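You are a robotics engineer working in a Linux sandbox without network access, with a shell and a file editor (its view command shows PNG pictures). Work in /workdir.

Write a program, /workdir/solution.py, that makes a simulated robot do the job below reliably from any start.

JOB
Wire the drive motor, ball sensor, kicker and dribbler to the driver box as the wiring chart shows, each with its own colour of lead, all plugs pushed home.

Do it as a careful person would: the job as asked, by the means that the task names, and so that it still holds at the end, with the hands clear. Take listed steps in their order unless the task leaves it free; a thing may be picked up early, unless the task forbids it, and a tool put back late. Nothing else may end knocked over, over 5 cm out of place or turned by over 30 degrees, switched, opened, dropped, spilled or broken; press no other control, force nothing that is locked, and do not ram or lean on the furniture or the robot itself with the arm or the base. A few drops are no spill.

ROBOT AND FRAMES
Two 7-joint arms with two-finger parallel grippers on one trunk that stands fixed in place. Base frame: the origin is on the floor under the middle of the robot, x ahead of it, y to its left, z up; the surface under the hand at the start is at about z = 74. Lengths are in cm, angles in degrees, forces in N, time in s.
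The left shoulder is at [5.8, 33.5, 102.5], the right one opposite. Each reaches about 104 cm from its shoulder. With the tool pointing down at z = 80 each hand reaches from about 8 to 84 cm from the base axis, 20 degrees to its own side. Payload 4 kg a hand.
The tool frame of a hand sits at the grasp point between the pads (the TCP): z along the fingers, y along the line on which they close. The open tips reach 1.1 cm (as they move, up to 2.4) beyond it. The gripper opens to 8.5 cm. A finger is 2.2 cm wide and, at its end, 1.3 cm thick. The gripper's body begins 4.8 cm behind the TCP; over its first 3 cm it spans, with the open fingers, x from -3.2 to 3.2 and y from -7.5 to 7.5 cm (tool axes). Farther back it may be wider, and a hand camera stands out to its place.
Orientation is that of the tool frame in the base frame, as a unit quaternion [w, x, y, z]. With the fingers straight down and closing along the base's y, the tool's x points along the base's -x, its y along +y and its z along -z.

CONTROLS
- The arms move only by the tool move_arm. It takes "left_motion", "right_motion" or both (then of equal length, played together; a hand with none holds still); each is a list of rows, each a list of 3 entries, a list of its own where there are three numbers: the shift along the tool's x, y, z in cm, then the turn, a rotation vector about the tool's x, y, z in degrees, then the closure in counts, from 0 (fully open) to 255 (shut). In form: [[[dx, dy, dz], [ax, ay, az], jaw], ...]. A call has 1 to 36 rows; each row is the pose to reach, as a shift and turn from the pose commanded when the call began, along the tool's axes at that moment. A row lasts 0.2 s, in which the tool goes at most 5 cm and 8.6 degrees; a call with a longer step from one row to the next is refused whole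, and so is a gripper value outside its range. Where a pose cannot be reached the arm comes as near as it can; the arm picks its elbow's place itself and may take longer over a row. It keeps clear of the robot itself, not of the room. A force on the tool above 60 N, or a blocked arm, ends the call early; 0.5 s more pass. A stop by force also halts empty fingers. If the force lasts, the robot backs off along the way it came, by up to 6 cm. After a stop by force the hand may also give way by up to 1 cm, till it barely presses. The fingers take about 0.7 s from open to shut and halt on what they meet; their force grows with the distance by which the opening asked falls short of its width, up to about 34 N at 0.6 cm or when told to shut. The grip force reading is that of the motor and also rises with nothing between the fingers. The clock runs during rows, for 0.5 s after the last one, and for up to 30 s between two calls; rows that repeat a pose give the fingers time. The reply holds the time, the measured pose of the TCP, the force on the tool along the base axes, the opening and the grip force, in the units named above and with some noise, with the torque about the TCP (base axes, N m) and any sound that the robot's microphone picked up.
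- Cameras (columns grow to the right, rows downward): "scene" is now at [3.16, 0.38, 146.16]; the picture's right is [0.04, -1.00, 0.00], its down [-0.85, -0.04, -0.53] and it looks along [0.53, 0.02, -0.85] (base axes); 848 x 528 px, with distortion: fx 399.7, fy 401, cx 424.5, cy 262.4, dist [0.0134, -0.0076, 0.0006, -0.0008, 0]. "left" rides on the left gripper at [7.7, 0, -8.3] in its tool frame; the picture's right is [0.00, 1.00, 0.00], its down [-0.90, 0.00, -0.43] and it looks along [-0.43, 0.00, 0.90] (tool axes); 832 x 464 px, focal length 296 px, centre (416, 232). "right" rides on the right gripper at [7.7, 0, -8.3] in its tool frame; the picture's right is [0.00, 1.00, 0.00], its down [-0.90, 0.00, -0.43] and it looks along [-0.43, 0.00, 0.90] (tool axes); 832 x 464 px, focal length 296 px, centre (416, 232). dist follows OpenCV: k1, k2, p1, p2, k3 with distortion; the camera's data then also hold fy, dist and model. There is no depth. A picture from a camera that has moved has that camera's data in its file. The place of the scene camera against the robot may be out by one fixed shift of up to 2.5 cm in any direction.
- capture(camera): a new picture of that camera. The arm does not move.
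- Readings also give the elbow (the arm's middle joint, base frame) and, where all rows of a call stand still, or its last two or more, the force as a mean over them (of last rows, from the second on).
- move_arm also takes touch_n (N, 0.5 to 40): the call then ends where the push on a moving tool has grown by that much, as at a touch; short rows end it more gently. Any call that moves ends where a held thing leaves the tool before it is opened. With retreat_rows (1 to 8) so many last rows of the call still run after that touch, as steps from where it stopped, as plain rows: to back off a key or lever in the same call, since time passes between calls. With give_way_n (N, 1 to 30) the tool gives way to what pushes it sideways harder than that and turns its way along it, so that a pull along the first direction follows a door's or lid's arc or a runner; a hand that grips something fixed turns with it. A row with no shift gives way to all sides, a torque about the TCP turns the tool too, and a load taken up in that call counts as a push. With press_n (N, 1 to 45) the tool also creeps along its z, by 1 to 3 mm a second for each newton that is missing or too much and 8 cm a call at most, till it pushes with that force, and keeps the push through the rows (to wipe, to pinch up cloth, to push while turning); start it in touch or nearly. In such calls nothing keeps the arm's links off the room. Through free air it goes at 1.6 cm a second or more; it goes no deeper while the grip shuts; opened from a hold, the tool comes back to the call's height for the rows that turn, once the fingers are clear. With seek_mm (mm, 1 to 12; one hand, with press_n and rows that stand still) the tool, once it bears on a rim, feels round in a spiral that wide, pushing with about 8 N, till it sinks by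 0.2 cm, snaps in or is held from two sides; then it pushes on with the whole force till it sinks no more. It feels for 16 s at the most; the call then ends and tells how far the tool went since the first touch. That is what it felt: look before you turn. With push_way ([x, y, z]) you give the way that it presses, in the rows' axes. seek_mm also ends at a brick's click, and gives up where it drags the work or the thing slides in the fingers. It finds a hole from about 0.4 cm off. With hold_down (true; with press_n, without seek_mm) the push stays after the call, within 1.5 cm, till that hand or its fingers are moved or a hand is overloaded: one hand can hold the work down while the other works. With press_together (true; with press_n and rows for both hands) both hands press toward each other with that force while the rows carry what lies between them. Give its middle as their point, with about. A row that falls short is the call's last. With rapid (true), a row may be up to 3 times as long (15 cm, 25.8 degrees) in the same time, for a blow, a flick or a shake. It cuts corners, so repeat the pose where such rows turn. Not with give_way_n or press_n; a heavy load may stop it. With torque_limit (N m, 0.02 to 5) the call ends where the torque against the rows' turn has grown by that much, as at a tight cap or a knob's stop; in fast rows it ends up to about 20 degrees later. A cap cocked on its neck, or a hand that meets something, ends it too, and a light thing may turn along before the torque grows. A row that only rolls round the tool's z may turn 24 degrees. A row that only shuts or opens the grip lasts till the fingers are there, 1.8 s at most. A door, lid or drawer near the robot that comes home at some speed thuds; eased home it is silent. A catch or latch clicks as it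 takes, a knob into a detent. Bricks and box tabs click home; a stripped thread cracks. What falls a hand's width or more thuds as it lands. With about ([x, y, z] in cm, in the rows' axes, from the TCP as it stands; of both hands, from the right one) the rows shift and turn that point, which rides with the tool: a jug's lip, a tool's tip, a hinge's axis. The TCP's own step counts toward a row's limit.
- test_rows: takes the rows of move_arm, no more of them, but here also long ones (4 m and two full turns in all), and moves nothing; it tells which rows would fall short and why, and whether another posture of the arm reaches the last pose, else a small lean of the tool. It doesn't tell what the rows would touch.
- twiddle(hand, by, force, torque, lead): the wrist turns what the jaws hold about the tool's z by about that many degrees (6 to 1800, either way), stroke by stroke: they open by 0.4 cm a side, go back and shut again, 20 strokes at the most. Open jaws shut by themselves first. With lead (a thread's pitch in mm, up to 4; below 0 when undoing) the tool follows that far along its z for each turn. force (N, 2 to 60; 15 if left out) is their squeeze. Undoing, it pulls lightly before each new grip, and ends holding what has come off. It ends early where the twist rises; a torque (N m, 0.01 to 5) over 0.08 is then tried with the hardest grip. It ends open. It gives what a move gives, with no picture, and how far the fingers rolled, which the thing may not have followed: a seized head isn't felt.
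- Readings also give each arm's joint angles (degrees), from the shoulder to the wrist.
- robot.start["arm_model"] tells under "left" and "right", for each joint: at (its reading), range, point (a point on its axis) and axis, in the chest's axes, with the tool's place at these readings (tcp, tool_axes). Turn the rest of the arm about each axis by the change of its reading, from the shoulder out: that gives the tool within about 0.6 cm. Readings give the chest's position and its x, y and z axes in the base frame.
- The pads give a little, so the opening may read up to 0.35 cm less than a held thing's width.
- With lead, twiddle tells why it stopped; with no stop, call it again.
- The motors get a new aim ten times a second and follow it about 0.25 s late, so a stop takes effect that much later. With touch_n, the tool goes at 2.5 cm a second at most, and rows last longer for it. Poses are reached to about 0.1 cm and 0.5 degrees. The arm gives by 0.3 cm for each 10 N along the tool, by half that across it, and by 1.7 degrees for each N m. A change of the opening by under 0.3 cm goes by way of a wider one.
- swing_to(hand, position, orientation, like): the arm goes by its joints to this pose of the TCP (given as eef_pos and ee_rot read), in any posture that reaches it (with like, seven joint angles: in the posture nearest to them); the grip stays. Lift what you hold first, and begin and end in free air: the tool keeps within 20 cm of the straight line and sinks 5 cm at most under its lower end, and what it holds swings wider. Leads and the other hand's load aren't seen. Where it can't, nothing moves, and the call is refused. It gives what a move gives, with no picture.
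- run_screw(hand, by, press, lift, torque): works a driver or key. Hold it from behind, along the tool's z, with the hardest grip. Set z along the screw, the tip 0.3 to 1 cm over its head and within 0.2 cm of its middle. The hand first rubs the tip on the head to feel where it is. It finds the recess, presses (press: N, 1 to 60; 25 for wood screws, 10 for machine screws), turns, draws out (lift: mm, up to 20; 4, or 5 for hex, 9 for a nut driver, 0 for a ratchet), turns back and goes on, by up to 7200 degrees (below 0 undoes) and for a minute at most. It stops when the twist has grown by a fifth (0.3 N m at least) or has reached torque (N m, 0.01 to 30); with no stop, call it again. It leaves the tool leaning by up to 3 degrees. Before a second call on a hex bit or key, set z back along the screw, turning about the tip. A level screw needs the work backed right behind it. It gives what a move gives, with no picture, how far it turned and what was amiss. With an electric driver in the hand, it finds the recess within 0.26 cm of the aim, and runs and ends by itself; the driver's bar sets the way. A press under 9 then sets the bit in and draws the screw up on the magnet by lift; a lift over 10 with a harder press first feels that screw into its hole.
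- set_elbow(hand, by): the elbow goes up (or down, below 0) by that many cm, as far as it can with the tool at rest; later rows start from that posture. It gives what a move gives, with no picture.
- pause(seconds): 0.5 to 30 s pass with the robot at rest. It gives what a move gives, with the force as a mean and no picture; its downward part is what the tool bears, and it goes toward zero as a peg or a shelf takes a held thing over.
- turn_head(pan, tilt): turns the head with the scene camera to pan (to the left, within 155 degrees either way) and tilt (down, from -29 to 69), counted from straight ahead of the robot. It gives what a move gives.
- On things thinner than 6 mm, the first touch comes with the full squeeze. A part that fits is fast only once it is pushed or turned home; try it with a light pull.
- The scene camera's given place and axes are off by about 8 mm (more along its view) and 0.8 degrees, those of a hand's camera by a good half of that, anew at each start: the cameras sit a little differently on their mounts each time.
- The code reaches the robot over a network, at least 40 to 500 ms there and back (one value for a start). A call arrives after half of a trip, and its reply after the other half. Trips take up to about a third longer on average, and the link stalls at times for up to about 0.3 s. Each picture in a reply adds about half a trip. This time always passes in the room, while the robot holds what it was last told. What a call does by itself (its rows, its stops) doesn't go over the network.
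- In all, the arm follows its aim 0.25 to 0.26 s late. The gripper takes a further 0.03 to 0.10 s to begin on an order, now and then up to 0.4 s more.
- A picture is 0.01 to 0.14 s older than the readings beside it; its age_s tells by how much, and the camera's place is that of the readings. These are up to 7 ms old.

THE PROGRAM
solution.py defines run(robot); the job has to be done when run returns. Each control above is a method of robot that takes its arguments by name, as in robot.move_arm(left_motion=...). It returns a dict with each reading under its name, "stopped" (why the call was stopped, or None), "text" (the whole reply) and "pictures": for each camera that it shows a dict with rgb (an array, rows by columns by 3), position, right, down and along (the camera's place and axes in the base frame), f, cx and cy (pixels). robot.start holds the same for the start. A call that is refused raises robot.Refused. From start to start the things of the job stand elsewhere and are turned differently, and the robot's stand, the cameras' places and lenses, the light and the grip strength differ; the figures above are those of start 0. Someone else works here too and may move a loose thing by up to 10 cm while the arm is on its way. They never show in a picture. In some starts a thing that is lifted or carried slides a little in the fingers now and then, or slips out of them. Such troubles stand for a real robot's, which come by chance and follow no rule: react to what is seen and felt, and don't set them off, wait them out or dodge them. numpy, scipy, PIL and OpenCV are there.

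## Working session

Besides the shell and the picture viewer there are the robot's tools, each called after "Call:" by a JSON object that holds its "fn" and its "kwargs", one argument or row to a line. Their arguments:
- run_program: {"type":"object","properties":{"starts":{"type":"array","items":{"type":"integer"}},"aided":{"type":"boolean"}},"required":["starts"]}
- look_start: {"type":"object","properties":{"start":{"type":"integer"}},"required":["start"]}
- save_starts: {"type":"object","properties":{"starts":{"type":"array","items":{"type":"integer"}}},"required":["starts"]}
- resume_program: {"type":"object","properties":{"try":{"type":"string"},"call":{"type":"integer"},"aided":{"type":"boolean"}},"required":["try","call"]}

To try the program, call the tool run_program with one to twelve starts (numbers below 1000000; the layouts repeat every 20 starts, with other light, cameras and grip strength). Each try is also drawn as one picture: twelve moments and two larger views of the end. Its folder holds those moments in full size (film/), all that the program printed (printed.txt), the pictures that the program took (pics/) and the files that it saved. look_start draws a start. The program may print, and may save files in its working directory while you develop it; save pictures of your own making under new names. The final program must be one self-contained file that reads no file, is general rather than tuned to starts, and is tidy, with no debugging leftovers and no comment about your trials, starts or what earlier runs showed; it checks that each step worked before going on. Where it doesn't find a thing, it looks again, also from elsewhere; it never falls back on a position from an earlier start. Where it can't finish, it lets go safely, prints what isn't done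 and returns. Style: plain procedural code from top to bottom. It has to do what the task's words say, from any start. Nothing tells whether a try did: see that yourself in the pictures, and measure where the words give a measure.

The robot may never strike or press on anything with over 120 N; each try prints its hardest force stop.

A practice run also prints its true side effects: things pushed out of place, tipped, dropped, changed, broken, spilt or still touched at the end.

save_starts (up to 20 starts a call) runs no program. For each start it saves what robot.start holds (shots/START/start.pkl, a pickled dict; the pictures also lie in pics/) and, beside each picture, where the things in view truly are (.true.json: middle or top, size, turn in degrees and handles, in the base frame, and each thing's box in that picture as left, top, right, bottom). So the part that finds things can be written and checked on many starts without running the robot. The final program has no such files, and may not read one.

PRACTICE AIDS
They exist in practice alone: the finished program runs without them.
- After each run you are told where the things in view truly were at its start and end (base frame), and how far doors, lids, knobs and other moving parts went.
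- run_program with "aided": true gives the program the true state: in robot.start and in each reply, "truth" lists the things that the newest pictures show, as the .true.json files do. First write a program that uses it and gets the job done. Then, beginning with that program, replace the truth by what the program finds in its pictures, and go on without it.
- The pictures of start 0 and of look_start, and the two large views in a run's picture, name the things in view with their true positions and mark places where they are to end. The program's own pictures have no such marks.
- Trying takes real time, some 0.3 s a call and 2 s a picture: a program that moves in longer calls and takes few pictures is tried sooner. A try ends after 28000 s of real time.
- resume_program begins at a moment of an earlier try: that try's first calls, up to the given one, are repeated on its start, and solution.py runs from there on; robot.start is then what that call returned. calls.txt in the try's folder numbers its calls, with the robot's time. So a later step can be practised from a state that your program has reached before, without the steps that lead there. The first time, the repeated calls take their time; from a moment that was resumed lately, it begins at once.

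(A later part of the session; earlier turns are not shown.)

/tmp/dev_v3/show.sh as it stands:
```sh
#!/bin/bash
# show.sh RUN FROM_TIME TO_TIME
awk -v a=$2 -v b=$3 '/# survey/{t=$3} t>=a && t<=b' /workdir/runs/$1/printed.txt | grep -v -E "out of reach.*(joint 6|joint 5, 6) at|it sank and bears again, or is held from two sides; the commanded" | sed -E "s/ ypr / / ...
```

```bash
cd /workdir && cat dev/p5_main.py
```

```text
# ---------------------------------------------------------------- the job

def survey(job, hand):
    """Map the table from three sides."""
    take_over(job, hand)
    rise(job, hand, 18)
    hand.jaw, views = 0, []
    side = np.sign(tool_pose(job, hand)[0][1] + 0.01)
    ahead = next((x for x in range(-4, -16, -2)
                  if joint_room(hand, [(np.array([x, 0, 32]), (0, -15, 0))], hand.flipped) > 3), -16)
    for place, lean in (([-18, 15 * side, 33], 1), ([ahead, 0, 32], -15), ([-18, -15 * side, 33], 1)):
        travel(job, hand, place, (0, lean, 0), step=4.0, settle=1)
        views.append(mark_leads(look(job, hand)))
    scene = map_table(views, job.wiring)
    note('survey', job.now['time'], {s: round(float(stands_out(p)), 2) for s, p in sorted(scene.seats.items())}, *['\n      ' + desc(plug) for plug in scene.loose])
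    return scene


def not_home(job, scene):
    """The sockets whose plug stands out. Once all are in, each is also held against the others."""
    gaps = {socket: stands_out(plug) for socket, plug in scene.seats.items()}
    limit = np.median(list(gaps.values())) + 0.09 if len(gaps) == len(SOCKETS) else HOME_WITHIN
    return [socket for socket, gap in gaps.items()
            if gap > HOME_WITHIN or (gap > limit and socket not in job.pushed_again)]


def work_order(job, scene):
    """The colours: finished and begun leads first, then the rest from the rig's middle outwards."""
    def rank(colour):
        plugs = [plug for plug in scene.loose if plug.colour == colour]
        return (len(free_sockets(job, scene, colour)), np.abs(SOCKETS[job.wiring[colour], 1]).max(),
                sum(abs(to_base(job.hands[0], plug.centre)[1]) + 99 * hemmed_in(plug)
                    for plug in plugs))

    return sorted(job.wiring, key=rank)


def steps_with(job, step, grips):
    """For each arm and posture, this step with the best of these grips and what it then costs.

    A grip costs more near one that went wrong before, and with a change of arm or posture.
    """
    steps = []
    for hand, flipped in product(job.hands, (True, False)):
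        grip = best_grip(hand, flipped, [changed(grip, cost=grip.cost + sum(
            1.5 + 0.7 * (failed.hand is hand) + 0.7 * (failed.socket == step.socket)
            for failed in job.setbacks if np.linalg.norm(grip.place - failed.grip.place) < 2.5))
            for grip in grips])
        if grip:
            cost = step.cost + grip.cost + 0.3 * hand.parked + 0.8 * (flipped != hand.flipped)
            steps.append(changed(step, hand=hand, flipped=flipped, grip=grip, cost=cost))
    return steps


def plug_step(action, scene, plug, socket, cost):
    return SimpleNamespace(action=action, scene=scene, colour=plug.colour, plug=plug, socket=socket,
                           cost=cost)


def plugging_steps(job, scene, cost, plug):
    """The ways to plug this end in; dearer where they twist the lead or misplace its other end."""
    if plug.quality < CLEARLY_SEEN:
        return []
    grips, sockets, steps = plug_grips(scene, plug), free_sockets(job, scene, plug.colour), []
    cost += 2 * (1 - plug.quality) + 4 * runs_under(scene, plug)
    for socket in sockets:
        extra = 0.04 * np.linalg.norm(SOCKETS[socket] - plug.centre)
        for mate in loose_mates(scene, plug):
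            mate_left, socket_left = (np.array([mate.centre, SOCKETS[socket]])
                                      - plug.centre) @ plug.axes[:, 1] > 0
            extra += (2 * (mate_left == (socket == sockets[0])) + 1.5 * (mate_left == socket_left)
                      + min(0.4 * trouble_for_mate(job, scene, plug, socket), 4))
        steps += steps_with(job, plug_step(plug_in, scene, plug, socket, cost + extra),
                            bound_for(grips, socket))
    return steps


def dragging_steps(job, scene, cost, colour, earlier):
    """The ways to drag a lead so that its loose plugs come to lie better."""
    grips = cable_grips(scene, colour)
    pulls = {link: plan_pulls(job, scene, colour, link, earlier)
             for link in {grip.link for grip in grips}}
    grips = [changed(grip, end=grip.place + shift, turn=turn, cost=grip.cost + 0.7 * trouble, note_ends=chain)
             for grip in grips for shift, turn, trouble, chain in pulls[grip.link] if trouble < 99]
    step = SimpleNamespace(action=drag, scene=scene, colour=colour, socket=None,
                           cost=cost + 2 * job.drags[colour])
    return steps_with(job, step, list(filter(clear_of_rig, grips)))


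def next_step(job, scene):
    """The thing to do that promises the least trouble, or None.

    A finished lead hangs over the table like a fence. So the leads are wired one at a time, and
    those whose plugs lie where an earlier one will hang are drawn aside first, from the top down.
    An end that hangs over the table's edge is fetched back before all else.
    """
    steps, choices, order = [], [], work_order(job, scene)
    for socket in not_home(job, scene):
        plug = scene.seats[socket]
        steps += steps_with(job, plug_step(push_again, scene, plug, socket, 6),
                            bound_for(plug_grips(scene, plug), socket))
    unfinished = [colour for colour in order
                  if free_sockets(job, scene, colour) and colour in scene.leads]
    stacked = [pair for pair in permutations(unfinished, 2) if lies_on(scene.views, *pair)]
    covered = [lower for upper, lower in stacked if (lower, upper) not in stacked]
    note('order', unfinished, stacked)
    for rank, colour in enumerate(unfinished):
        plugs = [plug for plug in scene.loose if plug.colour == colour]
        choices += [(12 + 12 * rank, plugging_steps, plug) for plug in plugs]
        cost = 17 + 12 * rank
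        if off_table(scene.leads[colour].chain[[0, -1]]).max() > -0.5:
            cost = -20
        elif any((hemmed_in(plug) and len(plugs) > 1)
                 or inside_loops(job, unfinished[:rank], plug.centre, LOOP_MARGIN) for plug in plugs):
            cost = rank + 15 * (colour in covered)
        choices.append((cost, dragging_steps, colour, order[:order.index(colour)]))
    for cost, make_steps, *more in sorted(choices, key=lambda choice: choice[0]):
        if all(cost < step.cost for step in steps):
            steps += make_steps(job, scene, cost, *more)
    return min(steps, key=lambda step: step.cost, default=None)


def wire(job):
    """Look, take the best step and look again, till all plugs are home."""
    hand, idle = min(job.hands, key=lambda hand: hand.parked), 0
    for _ in range(30):
        job.scene = survey(job, hand)
        if len(job.scene.seats) == len(SOCKETS) and not not_home(job, job.scene):
            return
        step = next_step(job, job.scene)
        if step is None:
            idle += 1
            if idle > 3:
                raise Unfinished('nothing that is left can be gripped')
            hand = next(other for other in job.hands if other is not hand)
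            continue
        hand = step.hand
        print(f'{step.action.__name__} {step.colour} with the {hand.name} hand', step.socket)
        note('step', step.flipped, step.cost, step.grip.place, step.grip.angles, step.grip.end, getattr(step.grip, 'turn', ''), step.grip.note_ends[[0, -1], :2] if step.action is drag else '')
        take_over(job, hand, step.flipped)
        job.drags[step.colour] += step.action is drag
        if step.action is not push_again:
            job.pushed_again.clear()
        if not step.action(job, step):
            note('FAILED')
            job.setbacks.append(step)
    raise Unfinished('too many attempts')


def run(robot):
    hands = [new_hand('left', 1, robot.start), new_hand('right', -1, robot.start)]
    job = SimpleNamespace(robot=robot, now=robot.start, hands=hands, scene=None, setbacks=[],
                          drags=Counter(), pushed_again=set())
    try:
        prepare(job)
        wire(job)
        print('All eight plugs are home.')
    except Unfinished as reason:
        print(f'Not done: {reason}.')
    for hand in job.hands:
        park(job, hand)


def prepare(job):
    views = [view for hand in job.hands for view in calibrate(job, hand)]
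    job.wiring = read_chart(job, views)
    print(job.wiring)
```

```bash
cd /workdir && ls runs | tail -20 && ls runs/018_start26 && cat dev/sum.py dev/show.sh dev/sc.py dev/pics.py dev/calls.py && python3 dev/sum.py 018 | cut -c1-900
```

```text
016_start10
016_start14
016_start16
016_start19
016_start5
016_start6
016_start8
017_start14
018_start20
018_start22
018_start23
018_start24
018_start26
018_start27
018_start29
018_start31
018_start32
018_start33
018_start34
018_start35
calls.txt
film
film.png
log.pkl
notes.txt
pics
printed.txt
solution.py
import sys,glob,re
for d in sorted(glob.glob('/workdir/runs/'+sys.argv[1]+'*')):
    out=[]; pic=0
    for l in open(sorted(glob.glob(d+'/[np][or][ti]*.txt'))[0]):
        w=l.split()
        if '# pic' in l: pic=int(w[2])
        elif '# survey' in l: k=pic-2; t=w[2]
        elif l.startswith(('plug_in','drag','push_again')): out.append(f"@{k}:{dict(plug_in='',drag='D',push_again='PUSH')[w[0]]}{w[1][0]}{w[-1] if w[-1]!='None' else ''}{w[4][0].upper()}")
        elif 'FAILED' in l: out.append('FAILED')
        elif '# refused' in l and 'swing_to' not in l: out.append('['+l.strip()[:80]+']')
        elif 'heard' in l and 'snap' not in l: out.append('['+l.strip()[2:40]+']')
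        elif '# stopped' in l and not re.search('it sank and bears|changed by as much|held thing left',l): out.append('['+re.sub(r'stopped in row \d+ ','',l.strip()[10:90])+']')
        elif l.startswith(('Not done','All eight','Traceback')) or 'Error' in l: out.append(l.strip()[:100])
    print(d.split('/')[-1],t,' '.join(out))
#!/bin/bash
# show.sh RUN FROM_TIME TO_TIME
awk -v a=$2 -v b=$3 '/# survey/{t=$3} t>=a && t<=b' $(ls /workdir/runs/$1/[np][or][ti]*.txt | head -1) | grep -v -E "out of reach.*(joint 6|joint 5, 6) at|it sank and bears again, or is held from two sides; the commanded" | sed -E "s/ ypr / /; s/'(place|angles|gap|room|cost|point|length|note_end)': //g; s/, 'end_angles.*//; s/ it sank.*//; s/, approached as far as the arm can//" | awk '/# pic/{printf "(p%s c%s) ", $3,$5; next} {print}' | cut -c1-170
# sc.py RUN k0 [k0...]  : map + photo for surveys starting at picture k0
exec(open('/workdir/dev/off.py').read())
ims=[]
args=sys.argv[1:]
for a in args:
    if '_' in a: hands,log,pics=calibrated(a); continue
    ks=[int(x) for x in a.split(',')]
    if len(ks)==1: ks=[ks[0],ks[0]+1,ks[0]+2]
    scene=map_table(views_of(hands,pics,ks),WIRING)
    print(a,' '.join('%s(%.0f,%.0f)%s:%d'%(p.colour[0],*p.centre[:2],'' if p.quality>.5 else '?',len(plug_grips(scene,p))) for p in scene.loose))
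    ims+= [plot_scene(scene),photo(pics,ks[0])]
grid(ims,2)
exec(open('/workdir/dev/off.py').read())
run=sys.argv[1]
start,log,pics=load(run)
ims=[]
for k in sys.argv[2:]:
    im=pics[int(k)].pic['rgb'][::-1,::-1,::-1].copy()
    cv2.putText(im,k,(5,20),0,.7,(255,0,255),2)
    ims.append(im)
grid(ims,2 if len(ims)>1 else 1)
exec(open('/workdir/dev/off.py').read())
run,a,b=sys.argv[1],int(sys.argv[2]),int(sys.argv[3])
start,log,pics=load(run)
for n,(name,kw,r) in enumerate(log,1):
    if not a<=n<=b: continue
    if isinstance(r,str) or name=='capture': print(n,name); continue
    h='left' if 'left_motion' in kw or kw.get('hand')=='left' else 'right'
    if name=='pause': h=sys.argv[4] if len(sys.argv)>4 else h
    rows=kw.get(h+'_motion',[]); hand=new_hand(h,1,start)
    ang=tool_angles(tool_pose(SimpleNamespace(now=r),hand)[1])
    print(n,name,h[0],r['time'],len(rows),np.round(rows[-1][0],2) if rows else '',rows[-1][2] if rows else '',{k:v for k,v in kw.items() if 'motion' not in k and k not in('hand','like','orientation','position')},r[h+'_eef_pos'],ang.round(1),r.get(h+'_mean force',r[h+'_force']),r[h+'_finger_gap'],(r['stopped'] or '')[:30], 'SNAP' if 'snap' in r['text'] else '')
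018_start20 944.4 @15:DbL @19:DrL @23:y5L @29:y1L FAILED @33:DyL @37:y1L @43:DgR @47:b2L @53:b6L @59:r0L @65:r3L @71:g7R @77:g4R All eight plugs are home.
018_start22 1283.8 @15:DbL @19:DgL @23:DrL @27:y5R @33:y1R @39:b6L @45:DbL @49:DbL @53:DbL @57:DbL @61:b2L @67:DrL @71:r3L @77:r0L @83:g7R @89:g4L All eight plugs are home.
018_start23 942.4 @15:DyR @19:DrR @23:DgR @27:b2R @33:b6R @39:y5R @45:DyR @49:y1R @55:r0L @61:r3L @67:DgR @71:g7R @77:g4R All eight plugs are home.
018_start24 1086.7 @15:DrR @19:DgR @23:DyR @27:DyR FAILED @31:DyR @35:DyR @39:DyR @43:b2L @49:b6L @55:y5L @61:y1L @67:r0L @73:r3R @79:g7R @85:g4R All eight plugs are home.
018_start26 1162.6 @15:DyR @19:DyR @23:b2L @29:b6L @35:DrL @39:DrL @43:y1R @49:DgR @53:DgR @57:DyR @61:y5R @67:r0L @73:r3R @79:g4R @85:g7R All eight plugs are home.
018_start27 1219.6 @15:DbL @19:DrL @23:DgL @27:DgL FAILED @31:DgL @35:y5R @41:y1L @47:b2L @53:b6L @59:g7R @65:g4R @71:r3R @77:DrL FAILED @81:r0L All eight plugs are home.
018_start29 1169.1 @15:DbL @19:DrL @23:DgR @27:y5R @33:y1R @39:DgR @43:b2L @49:b6L @55:r3R @61:DrR @65:r0L @71:g7R @77:g4L All eight plugs are home.
018_start31 1186.1 @15:DrR @19:DgR @23:DbL @27:y5R @33:y1R @39:b2L @45:DbL @49:DbL @53:b6R FAILED @57:DbR @61:b6R @67:r0L @73:r3L @79:g7R @85:g4R All eight plugs are home.
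018_start32 863.1 @15:DyR @19:DrR @23:b2R @29:b6R FAILED @33:b6L @39:y5R @45:DyR @49:y1R @55:r0L @61:r3L @67:g7R @73:g4L All eight plugs are home.
018_start33 1148.8 @15:DyR @19:DgL @23:b2L @29:b6L @35:y5R @41:DyR @45:DyR @49:DyR @53:y1L @59:DgL @63:g7R @69:g4R @75:r3R @81:DrR @85:r0L All eight plugs are home.
018_start34 1381.3 @15:DrR @19:DyR @23:DgR @27:DgL @31:b2L @37:b6R @43:DyR @47:DyR @51:DyR @55:r0L @61:r3L @67:g7R @73:DgR @77:g4L @83:y5R @89:DyR @93:y1R All eight plugs are home.
018_start35 1001.5 @15:DyR @19:DrR @23:DgR @27:b2L @33:b6L @39:y5R @45:DyR @49:y1R @55:r0L @61:r3L @67:DgR @71:g7R @77:g4R All eight plugs are home.
```

View /workdir/runs/018_start26/film.png

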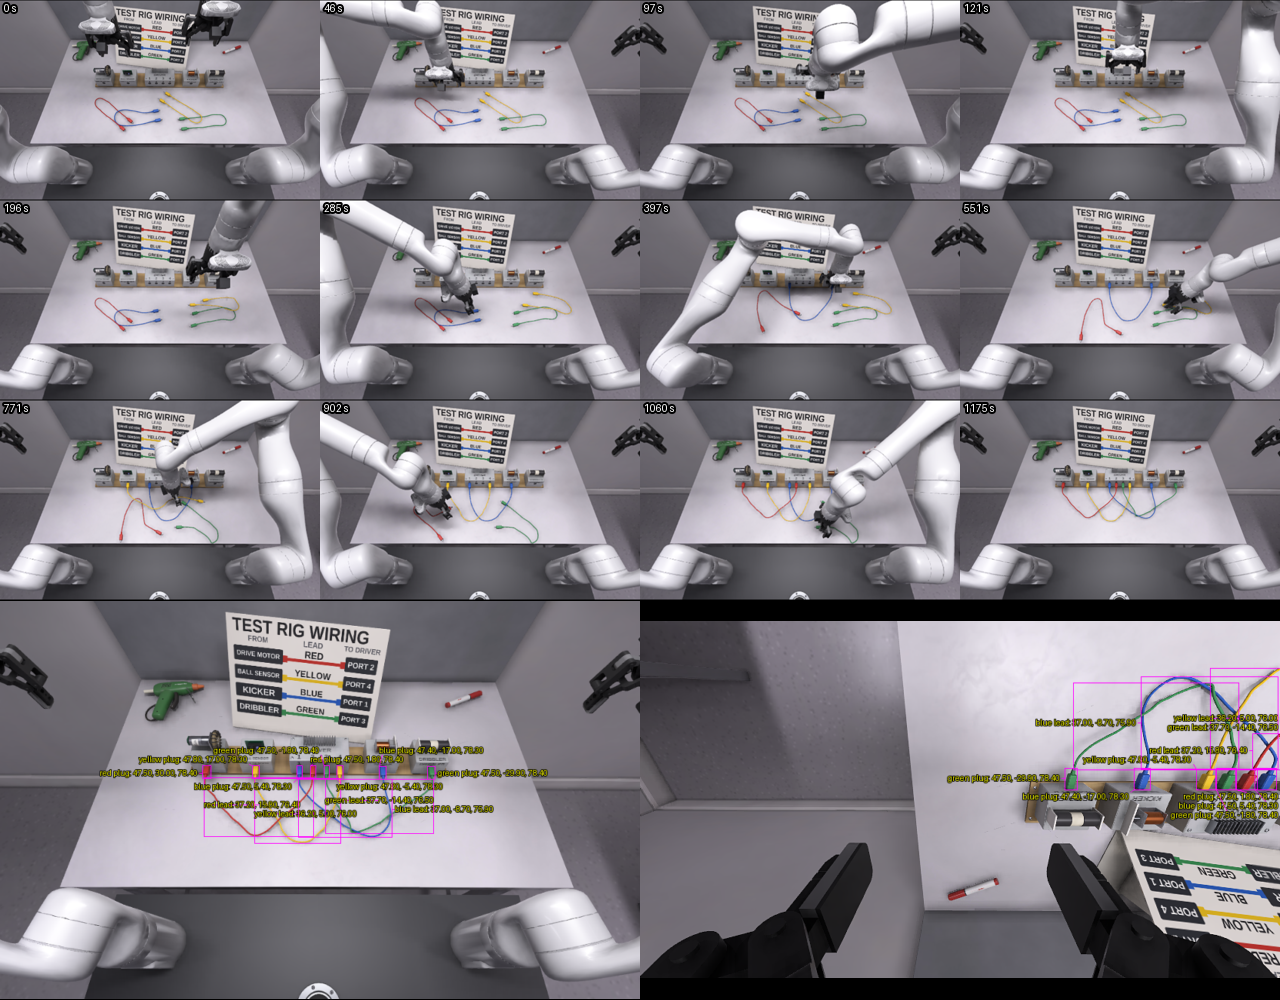

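```bash
cd /workdir && for r in 20 24 27 31 32; do echo "== $r"; grep -n -B14 FAILED runs/018_start$r/notes.txt | grep -v -E "out of reach.*(joint 6|joint 5, 6) at|it sank and bears again" | cut -c1-200; done
```

```text
== 20
97-  # survey 318.1 {5: -0.01} 
98-      red [-19.38, 17.16, 0.73] ypr [-80.7, -0.0, 0.8] q 0.99 
99-      red [-23.26, 16.02, 0.75] ypr [-82.9, -0.5, -1.0] q 0.99 
100-      yellow [-10.61, -8.86, 0.89] ypr [-63.3, 2.8, -1.0] q 0.94 
101-      blue [-14.1, 25.88, 0.7] ypr [-73.7, -0.7, 0.2] q 0.99 
102-      blue [-8.53, 27.67, 0.68] ypr [-73.6, -0.6, 1.1] q 0.99 
103-      green [-8.38, -1.19, 0.68] ypr [85.0, -0.4, -0.5] q 0.99 
104-      green [-13.58, -0.07, 0.76] ypr [80.6, -1.1, -1.5] q 0.92
105-  # order ['yellow', 'blue', 'green', 'red'] [('yellow', 'green')]
106-plug_in yellow with the left hand 1
107-  # step True 15.59 [-10.72, -8.64, 3.13] [-63.32, 1.19, 0.0] [-1.6, 17.0, 6.25]  
108-  # pic 32 call 158
109-  # close yellow [-10.59, -8.87, 0.86] ypr [-63.5, 2.5, -1.9] q 0.92 yellow [-10.57, -8.87, 0.86] ypr [-63.5, 2.5, -1.3] q 0.91
110-  # grip None
111:  # FAILED
== 24
91-  # pic 29 call 140
92-  # survey 294.9 {} 
93-      red [-19.17, 19.23, 0.77] ypr [-75.1, -1.6, 1.6] q 0.98 
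94-      red [-23.67, 17.84, 0.78] ypr [-79.5, -2.5, -1.4] q 0.99 
95-      yellow [-4.12, -24.49, 0.8] ypr [92.1, -2.1, 1.7] q 1.00 
96-      yellow [-8.58, -24.9, 0.76] ypr [94.0, -1.2, -2.9] q 0.99 
97-      blue [-7.61, 7.05, 0.72] ypr [-104.6, -0.7, 2.3] q 0.99 
98-      blue [-12.64, 8.38, 0.74] ypr [-104.8, -1.5, -1.2] q 0.98 
99-      green [-15.76, -35.44, 0.76] ypr [87.9, -0.8, -0.5] q 0.88 
100-      green [-11.11, -34.71, 0.73] ypr [88.1, -1.5, -1.4] q 0.94
101-  # order ['blue', 'yellow', 'red', 'green'] []
102-drag yellow with the right hand None
103-  # step True 5.87 [-8.32, -42.96, 2.37] [-89.29, 0.0, 0.0] [-7.29, -46.83, 2.37] 8.0 [[-3.9, -26.69], [-8.49, -28.8]]
104-  # pic 30 call 145
105:  # FAILED
== 27
96-      yellow [-16.19, -10.32, 0.9] ypr [79.0, -1.4, -1.3] q 0.91 
97-      yellow [-11.05, -11.28, 0.85] ypr [78.7, -1.2, 0.5] q 0.99 
98-      blue [-15.56, 29.06, 0.79] ypr [-72.5, -1.0, 1.1] q 0.95 
99-      blue [-6.37, 27.91, 0.79] ypr [-76.9, -0.6, 2.4] q 0.92 
100-      green [-28.04, -14.08, 0.71] ypr [140.2, -1.5, 1.9] q 0.88 
101-      green [-18.73, -8.16, 0.88] ypr [112.8, -2.9, 1.1] q 0.95
102-  # order ['yellow', 'blue', 'green', 'red'] []
103-drag green with the left hand None
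104-  # step True 8.23 [-23.08, -27.07, 2.37] [-84.45, 0.0, 0.0] [-27.08, -34.0, 2.37] -16.0 [[-19.02, -15.51], [-27.02, -19.63]]
105-  # pic 30 call 138
106-  # cable grip [-23.06, -27.02, 2.37] [-84.77, 0.0, 0.0] 0.57 13
107-  # stopped 141 stopped in row 10 (left hand): the force on the tool changed by as much as was asked; the commanded pose now l
108-  # down [0.06, -0.05, 0.06] [-0.4, -0.3, 0.0]
109-  # first 0.68 0.0 [0.4, 0.0, 0.6]
110:  # FAILED
--
314-  # pic 79 call 445
315-  # survey 1080.0 {1: 0.0, 2: -0.01, 3: -0.01, 4: 0.0, 5: -0.02, 6: 0.03, 7: -0.01} 
316-      red [-15.44, 1.11, 0.76] ypr [-75.0, 1.5, -1.4] q 0.62
317-  # order ['red'] []
318-drag red with the left hand None
319-  # step True 22.44 [-16.55, 5.71, 2.37] [-73.53, 0.0, 0.0] [-20.69, 21.17, 2.37] 32.0 [[-1.39, 1.81], [-17.06, 18.01]]
320-  # pic 80 call 454
321-  # cable grip [-16.46, 5.5, 2.37] [-74.28, 0.0, 0.0] 0.53 18
322-  # stopped 459 stopped in row 10 (left hand): the force on the tool changed by as much as was asked; the commanded pose now l
323-  # down [0.07, 0.09, 0.06] [0.0, -0.6, 0.0]
324-  # first 0.44 0.3 [-0.6, 0.0, -0.2]
325-  # gap 0.26 [0.3, -0.5, -0.2]
326-  # stopped 462 stopped in row 5 (left hand): the force on the tool changed by as much as was asked; the commanded pose now li
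327-  # dragged False [-18.53, 13.32, 4.84] 0.26 [2.8, -2.2, 0.5]
328:  # FAILED
== 31
217-  # pic 55 call 283
218-  # survey 656.2 {1: -0.02, 2: -0.03, 5: -0.01} 
219-      red [-24.97, 16.28, 0.78] ypr [-92.7, -1.4, -1.1] q 0.99 
220-      red [-19.87, 16.97, 0.78] ypr [-88.8, -0.5, -1.7] q 1.00 
221-      blue [-18.36, 21.85, 0.72] ypr [-122.3, -1.0, -2.2] q 0.88 
222-      green [-22.83, -23.76, 1.89] ypr [105.3, -1.0, 3.4] q 0.86 
223-      green [-16.5, -20.04, 0.66] ypr [104.9, -1.7, -0.6] q 1.00
224-  # order ['blue', 'red', 'green'] []
225-plug_in blue with the right hand 6
226-  # step False 17.0 [-18.15, 22.18, 2.95] [-122.25, 4.97, 0.0] [-1.6, -17.0, 6.25]  
227-  # pic 56 call 299
228-  # close blue [-18.36, 21.88, 0.66] ypr [-121.9, -1.5, -0.1] q 0.88 blue [-18.38, 21.89, 0.66] ypr [-122.0, -1.5, -0.2] q 0.87
229-  # grip None
230:  # FAILED
== 32
96-  # survey 284.8 {2: -0.05} 
97-      red [-21.31, 14.88, 0.91] ypr [-94.3, -3.2, -2.4] q 0.80 
98-      red [-26.63, 12.34, 0.85] ypr [-97.9, -2.6, -2.4] q 0.92 
99-      yellow [-13.18, -24.6, 0.84] ypr [74.2, -1.5, 0.3] q 0.96 
100-      yellow [-7.52, -26.19, 0.84] ypr [73.2, -2.1, -1.2] q 0.97 
101-      blue [-12.29, -4.98, 0.82] ypr [-74.7, -0.8, 2.2] q 1.00 
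102-      green [-20.32, -17.98, 0.88] ypr [76.7, -0.6, -1.7] q 0.93 
103-      green [-25.42, -17.31, 0.93] ypr [84.6, -1.2, 2.7] q 0.88
104-  # order ['blue', 'yellow', 'red', 'green'] []
105-plug_in blue with the right hand 6
106-  # step True 12.88 [-12.39, -4.64, 2.69] [-74.68, 4.8, 0.0] [-1.6, -17.0, 6.25]  
107-  # pic 32 call 148
108-  # close blue [-12.24, -4.98, 0.69] ypr [-75.0, -2.3, 2.1] q 0.95 blue [-12.23, -4.97, 0.69] ypr [-75.0, -2.3, 1.2] q 1.00
109-  # grip None
110:  # FAILED
```

```bash
cd /workdir && for r in 26 35 34 24 27; do echo "== $r"; grep -E "# survey|# seat|# pushed|press |^plug_in|^push" runs/018_start$r/notes.txt | cut -c1-170; done | head -150
```

```text
== 26
  # survey 137.6 {} 
  # survey 202.5 {} 
  # survey 258.2 {} 
plug_in blue with the left hand 2
  # pushed 0.15 [-1.1, 1.3, -1.2] it sank and bears again, or is held from two sides; the comm
  #    press 0.17 [-0.11, 1.3, -1.91]
  #    press 0.17 [-2.92, 1.05, -0.27]
  #    press 0.16 [-8.52, 1.98, 1.41]
  #    press -0.01 [-9.28, 1.33, 0.81]
  # seat 2 blue [-1.38, 5.41, 4.25] ypr [-0.1, -0.1, 0.3] q 1.00
  # survey 339.9 {2: 0.01} 
plug_in blue with the left hand 6
  # pushed 0.27 [0.2, -0.6, -0.4] it sank and bears again, or is held from two sides; the comm
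  #    press 0.3 [-2.62, 0.23, -0.96]
  #    press 0.3 [-5.8, 2.09, 0.45]
  #    press 0.3 [-8.44, 1.48, 0.9]
  #    press 0.3 [-10.57, 0.8, 0.83]
  #    press 0.02 [-11.75, 2.2, 0.16]
  # seat 6 blue [-1.47, -17.01, 4.25] ypr [-0.2, -0.1, 0.2] q 1.00
  # survey 412.9 {2: 0.05, 6: 0.09} 
  # survey 458.0 {2: 0.0, 6: 0.06} 
  # survey 511.9 {2: 0.02, 6: 0.07} 
plug_in yellow with the right hand 1
  # pushed -0.06 [-1.2, 0.3, -0.9]  it sank and bears again, or is held from two sides; the com
  # seat 1 yellow [-1.33, 16.99, 4.25] ypr [0.3, -0.1, -1.6] q 1.00
  # survey 604.7 {1: -0.04, 2: -0.0, 6: 0.05} 
  # survey 675.3 {1: -0.02, 2: 0.0, 6: 0.06} 
  # survey 737.9 {1: -0.01, 2: 0.01, 6: 0.05} 
  # survey 790.2 {1: -0.04, 2: -0.02, 6: 0.06} 
plug_in yellow with the right hand 5
  # pushed -0.08 [-0.9, -0.3, -0.9]  it sank and bears again, or is held from two sides; the com
  # seat 5 yellow [-1.38, -5.39, 4.25] ypr [-0.2, -0.0, 0.1] q 1.00
  # survey 850.4 {1: -0.02, 2: 0.0, 5: -0.05, 6: 0.07} 
plug_in red with the left hand 0
  # pushed -0.01 [-1.8, 0.1, -0.9] it sank and bears again, or is held from two sides; the comm
  # seat 0 red [-1.36, 30.0, 4.25] ypr [0.1, -0.0, 0.9] q 1.00
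  # survey 936.3 {0: -0.01, 1: -0.01, 2: 0.02, 5: -0.02, 6: 0.09} 
plug_in red with the right hand 3
  # pushed 0.02 [-0.7, 0.2, -1.3]  it sank and bears again, or is held from two sides; the com
  # seat 3 red [-1.37, 1.81, 4.25] ypr [-0.2, 0.0, -1.9] q 1.00
  # survey 1043.2 {0: 0.01, 1: -0.01, 2: 0.01, 3: 0.01, 5: -0.04, 6: 0.06} 
plug_in green with the right hand 4
  # pushed -0.03 [-0.6, 0.7, -0.7]  it sank and bears again, or is held from two sides; the com
  # seat 4 green [-1.39, -1.8, 4.25] ypr [-0.0, 0.1, -0.2] q 1.00
  # survey 1102.9 {0: -0.01, 1: -0.02, 2: 0.0, 3: -0.02, 4: -0.02, 5: -0.05, 6: 0.05} 
plug_in green with the right hand 7
  # pushed -0.0 [-1.6, 0.1, -0.6]  it sank and bears again, or is held from two sides; the com
  # seat 7 green [-1.41, -29.94, 4.25] ypr [-1.4, 0.1, -0.5] q 1.00
  # survey 1162.6 {0: -0.01, 1: -0.02, 2: -0.0, 3: -0.01, 4: -0.0, 5: -0.04, 6: 0.05, 7: -0.02}
== 35
  # survey 142.1 {} 
  # survey 203.6 {} 
  # survey 261.8 {} 
  # survey 317.8 {} 
plug_in blue with the left hand 2
  # pushed 0.02 [-1.1, -0.4, -0.5] it sank and bears again, or is held from two sides; the comm
  # seat 2 blue [-1.38, 5.42, 4.25] ypr [-0.6, 0.0, 2.3] q 1.00
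  # survey 386.8 {2: -0.01} 
plug_in blue with the left hand 6
  # pushed 0.08 [-1.3, -0.1, 0.4] it sank and bears again, or is held from two sides; the comm
  # seat 6 blue [-1.42, -16.99, 4.25] ypr [-0.1, -0.1, 3.1] q 1.00
  # survey 450.8 {2: -0.02, 6: 0.05} 
plug_in yellow with the right hand 5
  # pushed -0.04 [-1.0, 0.6, -0.2]  it sank and bears again, or is held from two sides; the com
  # seat 5 yellow [-1.39, -5.38, 4.25] ypr [-0.3, -0.0, -0.2] q 1.00
  # survey 526.8 {2: 0.02, 5: -0.01, 6: 0.11} 
  # survey 578.5 {2: 0.02, 5: -0.03, 6: 0.08} 
plug_in yellow with the right hand 1
  # pushed 0.01 [-0.9, -0.6, -0.7]  it sank and bears again, or is held from two sides; the com
  # seat 1 yellow [-1.39, 17.0, 4.25] ypr [-0.1, -0.2, 1.7] q 1.00
  # survey 661.3 {1: -0.05, 2: 0.0, 5: -0.05, 6: 0.08} 
plug_in red with the left hand 0
  # pushed 0.04 [-0.3, -1.5, -0.9] it sank and bears again, or is held from two sides; the comm
  # seat 0 red [-1.41, 30.0, 4.25] ypr [-0.0, -0.1, 0.5] q 1.00
  # survey 738.6 {0: -0.07, 1: -0.1, 2: -0.02, 5: -0.07, 6: 0.04} 
plug_in red with the left hand 3
  # pushed 0.01 [-1.8, 0.7, -0.7] it sank and bears again, or is held from two sides; the comm
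  # seat 3 red [-1.36, 1.82, 4.25] ypr [-0.3, -0.0, 0.9] q 1.00
  # survey 805.8 {0: -0.05, 1: -0.08, 2: -0.02, 3: -0.06, 5: -0.07, 6: 0.04} 
  # survey 866.3 {0: -0.02, 1: -0.03, 2: 0.03, 3: -0.02, 5: -0.03, 6: 0.1} 
plug_in green with the right hand 7
  # pushed -0.07 [-1.0, -0.6, -0.9]  it sank and bears again, or is held from two sides; the com
  # seat 7 green [-1.34, -29.98, 4.25] ypr [0.0, 0.1, -0.7] q 1.00
  # survey 933.2 {0: -0.04, 1: -0.05, 2: 0.01, 3: -0.04, 5: -0.03, 6: 0.07, 7: 0.02} 
plug_in green with the right hand 4
  # pushed 0.01 [-0.8, 0.2, 0.0]  it sank and bears again, or is held from two sides; the com
  # seat 4 green [-1.4, -1.79, 4.25] ypr [0.4, 0.1, -0.6] q 1.00
  # survey 1001.5 {0: -0.02, 1: -0.03, 2: -0.0, 3: -0.03, 4: -0.01, 5: -0.03, 6: 0.07, 7: -0.01}
== 34
  # survey 143.9 {} 
  # survey 200.7 {} 
  # survey 267.1 {} 
  # survey 329.7 {} 
  # survey 396.1 {} 
plug_in blue with the left hand 2
  # pushed 0.0 [-1.4, 0.0, 0.0] it sank and bears again, or is held from two sides; the comm
  # seat 2 blue [-1.37, 5.4, 4.25] ypr [0.2, 0.0, 2.4] q 1.00
  # survey 461.6 {2: -0.04} 
plug_in blue with the right hand 6
  # pushed -0.0 [-0.8, 0.1, -0.2]  it sank and bears again, or is held from two sides; the com
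  # seat 6 blue [-1.36, -17.0, 4.25] ypr [-0.1, -0.0, -1.0] q 1.00
  # survey 541.7 {2: -0.02, 6: -0.01} 
  # survey 603.8 {2: -0.01, 6: -0.02} 
  # survey 661.1 {2: -0.02, 6: 0.0} 
  # survey 729.2 {2: -0.02, 6: -0.01} 
plug_in red with the left hand 0
  # pushed 0.06 [-0.9, 0.2, -1.1] it sank and bears again, or is held from two sides; the comm
  # seat 0 red [-1.34, 30.0, 4.25] ypr [-0.0, 0.0, 0.6] q 1.00
  # survey 819.4 {0: -0.0, 2: -0.0, 6: -0.01} 
plug_in red with the left hand 3
  # pushed 0.05 [-1.1, 0.0, -1.4] it sank and bears again, or is held from two sides; the comm
  # seat 3 red [-1.34, 1.81, 4.25] ypr [-0.6, 0.0, 1.3] q 1.00
  # survey 895.2 {0: -0.01, 2: -0.02, 3: -0.03, 6: -0.0} 
plug_in green with the right hand 7
  # pushed -0.03 [-1.0, 0.0, -0.5]  it sank and bears again, or is held from two sides; the com
  # seat 7 green [-1.37, -30.01, 4.25] ypr [0.6, 0.0, 1.3] q 1.00
  # survey 979.9 {0: -0.02, 2: -0.01, 3: -0.05, 6: -0.01, 7: -0.04} 
  # survey 1046.6 {0: -0.04, 2: -0.01, 3: -0.07, 6: -0.01, 7: -0.03} 
plug_in green with the left hand 4
  # pushed -0.07 [-0.1, 0.4, -0.3] it sank and bears again, or is held from two sides; the comm
  # seat 4 green [-1.37, -1.82, 4.25] ypr [0.8, 0.0, 1.8] q 1.00
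  # survey 1152.2 {0: -0.02, 2: -0.01, 3: -0.07, 4: -0.02, 6: -0.01, 7: -0.01} 
plug_in yellow with the right hand 5
  # pushed -0.02 [-0.7, -0.3, -0.9]  it sank and bears again, or is held from two sides; the com
  # seat 5 yellow [-1.36, -5.41, 4.25] ypr [0.3, -0.1, 0.0] q 1.00
  # survey 1245.2 {0: -0.02, 2: -0.01, 3: -0.08, 4: -0.04, 5: -0.06, 6: -0.02, 7: -0.03}
  # survey 1297.8 {0: -0.02, 2: -0.01, 3: -0.06, 4: -0.02, 5: -0.04, 6: 0.03, 7: -0.02} 
plug_in yellow with the right hand 1
  # pushed -0.07 [-0.9, -0.3, -0.5]  it sank and bears again, or is held from two sides; the com
  # seat 1 yellow [-1.36, 17.01, 4.25] ypr [-0.1, -0.0, -0.7] q 1.00
  # survey 1381.3 {0: -0.03, 1: -0.05, 2: -0.01, 3: -0.07, 4: -0.03, 5: -0.06, 6: 0.04, 7: -0.02}
== 24
  # survey 123.3 {} 
  # survey 180.9 {} 
  # survey 235.8 {} 
  # survey 294.9 {} 
  # survey 327.8 {} 
  # survey 383.1 {} 
  # survey 452.5 {} 
  # survey 501.8 {} 
plug_in blue with the left hand 2
  # pushed 0.04 [-0.7, 0.7, -0.7] it sank and bears again, or is held from two sides; the comm
  # seat 2 blue [-1.43, 5.44, 4.25] ypr [-1.1, -0.1, 1.6] q 1.00
  # survey 575.2 {2: 0.02} 
plug_in blue with the left hand 6
  # pushed -0.01 [-1.7, 0.3, 0.5] it sank and bears again, or is held from two sides; the comm
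  # seat 6 blue [-1.37, -16.99, 4.25] ypr [-0.4, -0.0, 2.4] q 1.00
  # survey 637.7 {2: 0.04, 6: -0.02} 
plug_in yellow with the left hand 5
```

```bash
cd /workdir && grep -l "push_again" runs/*/printed.txt runs/*/notes.txt 2>/dev/null | while read f; do echo "== $f"; grep -E "# survey|# seat|press |^push" $f | grep -B1 -A12 "^push" | cut -c1-150; done | head -120; grep -h -o -E "heard[^\"]*|sound[^\"]*" runs/018_start*/notes.txt | sort | uniq -c
```

```text
== runs/016_start16/printed.txt
  # survey 1331.5 {0: 0.03, 1: -0.01, 2: 0.11, 3: -0.02, 4: -0.02, 5: -0.04, 6: 0.04, 7: -0.05}
push_again blue with the left hand 2
  #    press 0.14 [0.49, -2.37, 0.25]
  #    press 0.14 [-5.48, 0.38, 1.71]
  #    press 0.12 [-8.23, 0.09, 0.69]
  #    press -0.04 [-9.66, 1.05, 2.57]
  #    press -0.04 [-15.28, 0.6, 1.18]
  #    press -0.04 [-18.23, 2.12, 1.51]
  #    press -0.04 [-22.31, 0.91, 2.3]
  #    press -0.05 [-21.43, 0.2, 0.06]
  #    press -0.04 [-21.0, 0.28, 0.55]
  #    press -0.05 [-18.89, -0.8, -2.19]
  #    press -0.04 [-24.86, 1.72, 1.3]
  # seat 2 blue [-1.38, 5.38, 4.25] ypr [0.3, -0.1, 0.1] q 1.00
     96 heard: snap
```

```bash
cd /workdir && for f in runs/018_start*/notes.txt runs/016_start*/printed.txt; do grep "# survey" $f | tail -1 | cut -c1-130; done; cat runs/018_start26/printed.txt; cat dev/off.py
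```

```text
  # survey 944.4 {0: -0.04, 1: -0.06, 2: -0.04, 3: -0.03, 4: -0.03, 5: -0.04, 6: -0.03, 7: -0.05}
  # survey 1283.8 {0: -0.05, 1: -0.02, 2: -0.05, 3: -0.02, 4: -0.03, 5: -0.01, 6: -0.01, 7: -0.01}
  # survey 942.4 {0: -0.04, 1: -0.03, 2: 0.01, 3: -0.06, 4: -0.07, 5: -0.06, 6: -0.04, 7: -0.08}
  # survey 1086.7 {0: -0.09, 1: -0.09, 2: 0.0, 3: -0.06, 4: -0.06, 5: -0.07, 6: -0.04, 7: -0.06}
  # survey 1162.6 {0: -0.01, 1: -0.02, 2: -0.0, 3: -0.01, 4: -0.0, 5: -0.04, 6: 0.05, 7: -0.02}
  # survey 1219.6 {0: -0.04, 1: 0.05, 2: -0.01, 3: -0.02, 4: 0.02, 5: 0.03, 6: 0.01, 7: -0.03}
  # survey 1169.1 {0: -0.05, 1: -0.04, 2: -0.06, 3: -0.05, 4: -0.06, 5: -0.06, 6: -0.08, 7: -0.07}
  # survey 1186.1 {0: -0.02, 1: -0.03, 2: -0.0, 3: -0.05, 4: -0.03, 5: -0.03, 6: -0.02, 7: -0.0}
  # survey 863.1 {0: -0.02, 1: -0.02, 2: 0.02, 3: -0.02, 4: -0.02, 5: -0.02, 6: -0.03, 7: -0.03}
  # survey 1148.8 {0: -0.01, 1: -0.0, 2: 0.01, 3: -0.01, 4: -0.0, 5: 0.0, 6: 0.0, 7: 0.02}
  # survey 1381.3 {0: -0.03, 1: -0.05, 2: -0.01, 3: -0.07, 4: -0.03, 5: -0.06, 6: 0.04, 7: -0.02}
  # survey 1001.5 {0: -0.02, 1: -0.03, 2: -0.0, 3: -0.03, 4: -0.01, 5: -0.03, 6: 0.07, 7: -0.01}
  # survey 868.8 {0: -0.03, 1: -0.03, 2: 0.0, 3: -0.04, 4: -0.04, 5: -0.04, 6: -0.02, 7: -0.02}
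  # survey 1150.0 {0: -0.06, 1: -0.06, 2: -0.07, 3: -0.07, 4: -0.04, 5: -0.05, 6: -0.04, 7: -0.05}
  # survey 1565.5 {0: -0.05, 2: -0.05, 3: -0.06, 4: -0.03, 5: 0.02, 6: -0.04, 7: 0.01} 
  # survey 1384.2 {0: 0.01, 1: -0.03, 2: -0.02, 3: -0.05, 4: -0.04, 5: -0.05, 6: 0.03, 7: -0.05}
  # survey 1486.1 {0: -0.07, 1: -0.08, 2: -0.09, 3: -0.09, 4: -0.09, 5: -0.07, 6: -0.13, 7: -0.13}
  # survey 981.9 {0: -0.03, 1: -0.03, 2: -0.0, 3: 0.03, 4: 0.06, 5: -0.01, 6: 0.02, 7: 0.02}
  # survey 997.1 {0: 0.0, 1: -0.02, 2: -0.01, 3: -0.02, 5: -0.03, 6: -0.03}
  # survey 866.7 {0: -0.03, 1: -0.04, 2: -0.05, 3: -0.04, 4: 0.05, 5: -0.05, 6: -0.04, 7: -0.02}
All eight plugs are home.   # wall 1711 cpu 204 
import pickle, sys, os, glob
os.chdir('/workdir')
def note(*a):
    import numpy as np
    print('  #', *[np.round(v, 2).tolist() if isinstance(v, (np.ndarray, float, np.floating)) else v for v in a])
for f in sorted(glob.glob('dev/p[0-9]_*.py')):
    exec(compile(open(f).read(), f, 'exec'))
np.set_printoptions(precision=2, suppress=True, linewidth=160)
def load(run):
    start, log = pickle.load(open(f'runs/{run}/log.pkl', 'rb'))
    pics = []; last = start
    for n, (name, kw, r) in enumerate(log, 1):
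        if isinstance(r, str): continue
        if name == 'capture':
            p = dict(r['pictures'][kw['camera']]); p['rgb'] = cv2.imdecode(p['rgb'], 1)
            pics.append(SimpleNamespace(call=n, cam=kw['camera'], pic=p, now=last, truth=r.get('truth')))
        elif 'left_eef_pos' in r: last = r
    return start, log, pics
def calibrated(run):
    """hands as the run had them, from its printed mounts"""
    import re
    start, log, pics = load(run)
    hands = {}; name = None
    for l in open(sorted(glob.glob(f'runs/{run}/[np][or][ti]*.txt'))[0]):
        if 'camera set on' in l: name = l.split()[0]
        if '# mount' in l:
            v = [float(x) for x in re.findall(r'-?\d+\.?\d*', l)]
            h = new_hand(name, 1 if name == 'left' else -1, start)
            h.mount, h.origin, h.frame, h.camera_offset = np.array(v[:6]), np.array(v[6:9]), turned('Z', v[9]), np.array(v[10:13])
            hands[name] = h
    return hands, log, pics
def draw(view, plugs, k=2):
    im = cv2.resize(view.picture['rgb'][..., ::-1], None, fx=k, fy=k, interpolation=cv2.INTER_CUBIC)
    for p in plugs:
        pts, n = outline(view, p)
        for q in project(view, on_plug(p, pts)): cv2.circle(im, tuple(np.round((q + .5) * k * 16 - 8).astype(int)), 14, (255, 0, 255), -1, cv2.LINE_AA, 4)
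    return im
def desc(p):
    return '%s %s ypr %s q %.2f' % (p.colour, p.centre, Rotation.from_matrix(p.axes).as_euler('ZYX', degrees=True).round(1), p.quality)
def closeups(run):
    """(pic index of second view, plug) for each 'closer' note"""
    import re
    out = []; k = None
    for l in open(sorted(glob.glob(f'runs/{run}/[np][or][ti]*.txt'))[0]):
        if '# pic' in l: k = int(l.split()[2])
        if '# closer' in l:
            v = [float(x) for x in re.findall(r'-?\d+\.?\d*', l)]
            p = new_plug(l.split()[2], np.array(v[:3]), turned('ZYX', v[3:6])); p.quality = v[6]
            out.append((k, p))
    return out
def crop(im, c, w, h):
    im = cv2.copyMakeBorder(im, h, h, w, w, cv2.BORDER_CONSTANT)
    x, y = int(c[0]) + w - w // 2, int(c[1]) + h - h // 2
    return im[y:y + h, x:x + w]
def grid(ims, cols, out='v/a.png'):
    ims = list(ims)
    while len(ims) % cols: ims.append(ims[-1] * 0)
    cv2.imwrite(out, np.vstack([np.hstack(ims[i:i + cols]) for i in range(0, len(ims), cols)]))
WIRING={'red': [0, 3], 'yellow': [1, 5], 'blue': [2, 6], 'green': [4, 7]}
BGR={'red':(0,0,220),'yellow':(0,170,220),'blue':(220,80,0),'green':(0,150,0)}
def plot_scene(scene,k=9,paths=True,extra=()):
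    """top view and view along x"""
    W,H=int(112*k),int(36*k); im=np.full((H+int(9*k),W,3),255,np.uint8)
    top=lambda p:(int((56-p[1])*k),int((2-p[0])*k)); side=lambda p:(int((56-p[1])*k),int(H+(8.5-p[2])*k))
    cv2.line(im,top((0,35)),top((0,-35)),(120,120,120)); cv2.line(im,side((0,45,0)),side((0,-45,0)),(120,120,120))
    for c,b in scene.cables.items():
        for q in b:
            cv2.circle(im,top(q),max(int(q[3]*k),1),BGR[c],-1 if q[3]<.3 else 1); cv2.circle(im,side(q),1,BGR[c],-1)
    for p in [*scene.seats.values(),*scene.loose]:
        box=on_plug(p,np.array([[-1.4,-.7,0],[1.4,-.7,0],[2.3,0,0],[1.4,.7,0],[-1.4,.7,0]]))
        cv2.polylines(im,[np.array([top(q) for q in box])],True,BGR[p.colour],2 if p.quality>.5 else 1); cv2.circle(im,side(p.centre),int(.7*k),BGR[p.colour],1)
    if paths:
        for p in scene.loose:
            cv2.polylines(im,[np.array([top(q) for q in cable_path(p,scene.cables[p.colour])])+2],False,(0,0,0),1)
    for a,b in extra: cv2.arrowedLine(im,top(a),top(b),(255,0,255),1,tipLength=.05)
    return im
def _fmt(v):
    if isinstance(v, SimpleNamespace): return {k: _fmt(x) for k, x in vars(v).items()}
    return np.round(v, 2).tolist() if isinstance(v, (np.ndarray, float, np.floating)) else v
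def surveys(run):
    """(time, pic indices) of each survey"""
    out=[]; ks=[]
    for l in open(sorted(glob.glob(f'runs/{run}/[np][or][ti]*.txt'))[0]):
        if '# pic' in l: ks.append(int(l.split()[2]))
        if '# survey' in l: out.append((float(l.split()[2]),ks[-3:]))
    return out
def views_of(hands,pics,ks): return [mark_leads(make_view(hands[pics[k].cam],pics[k].pic)) for k in ks]
def photo(pics,k,size=(810,405)): return cv2.resize(pics[k].pic['rgb'][::-1,::-1,::-1],size,interpolation=cv2.INTER_AREA)
```

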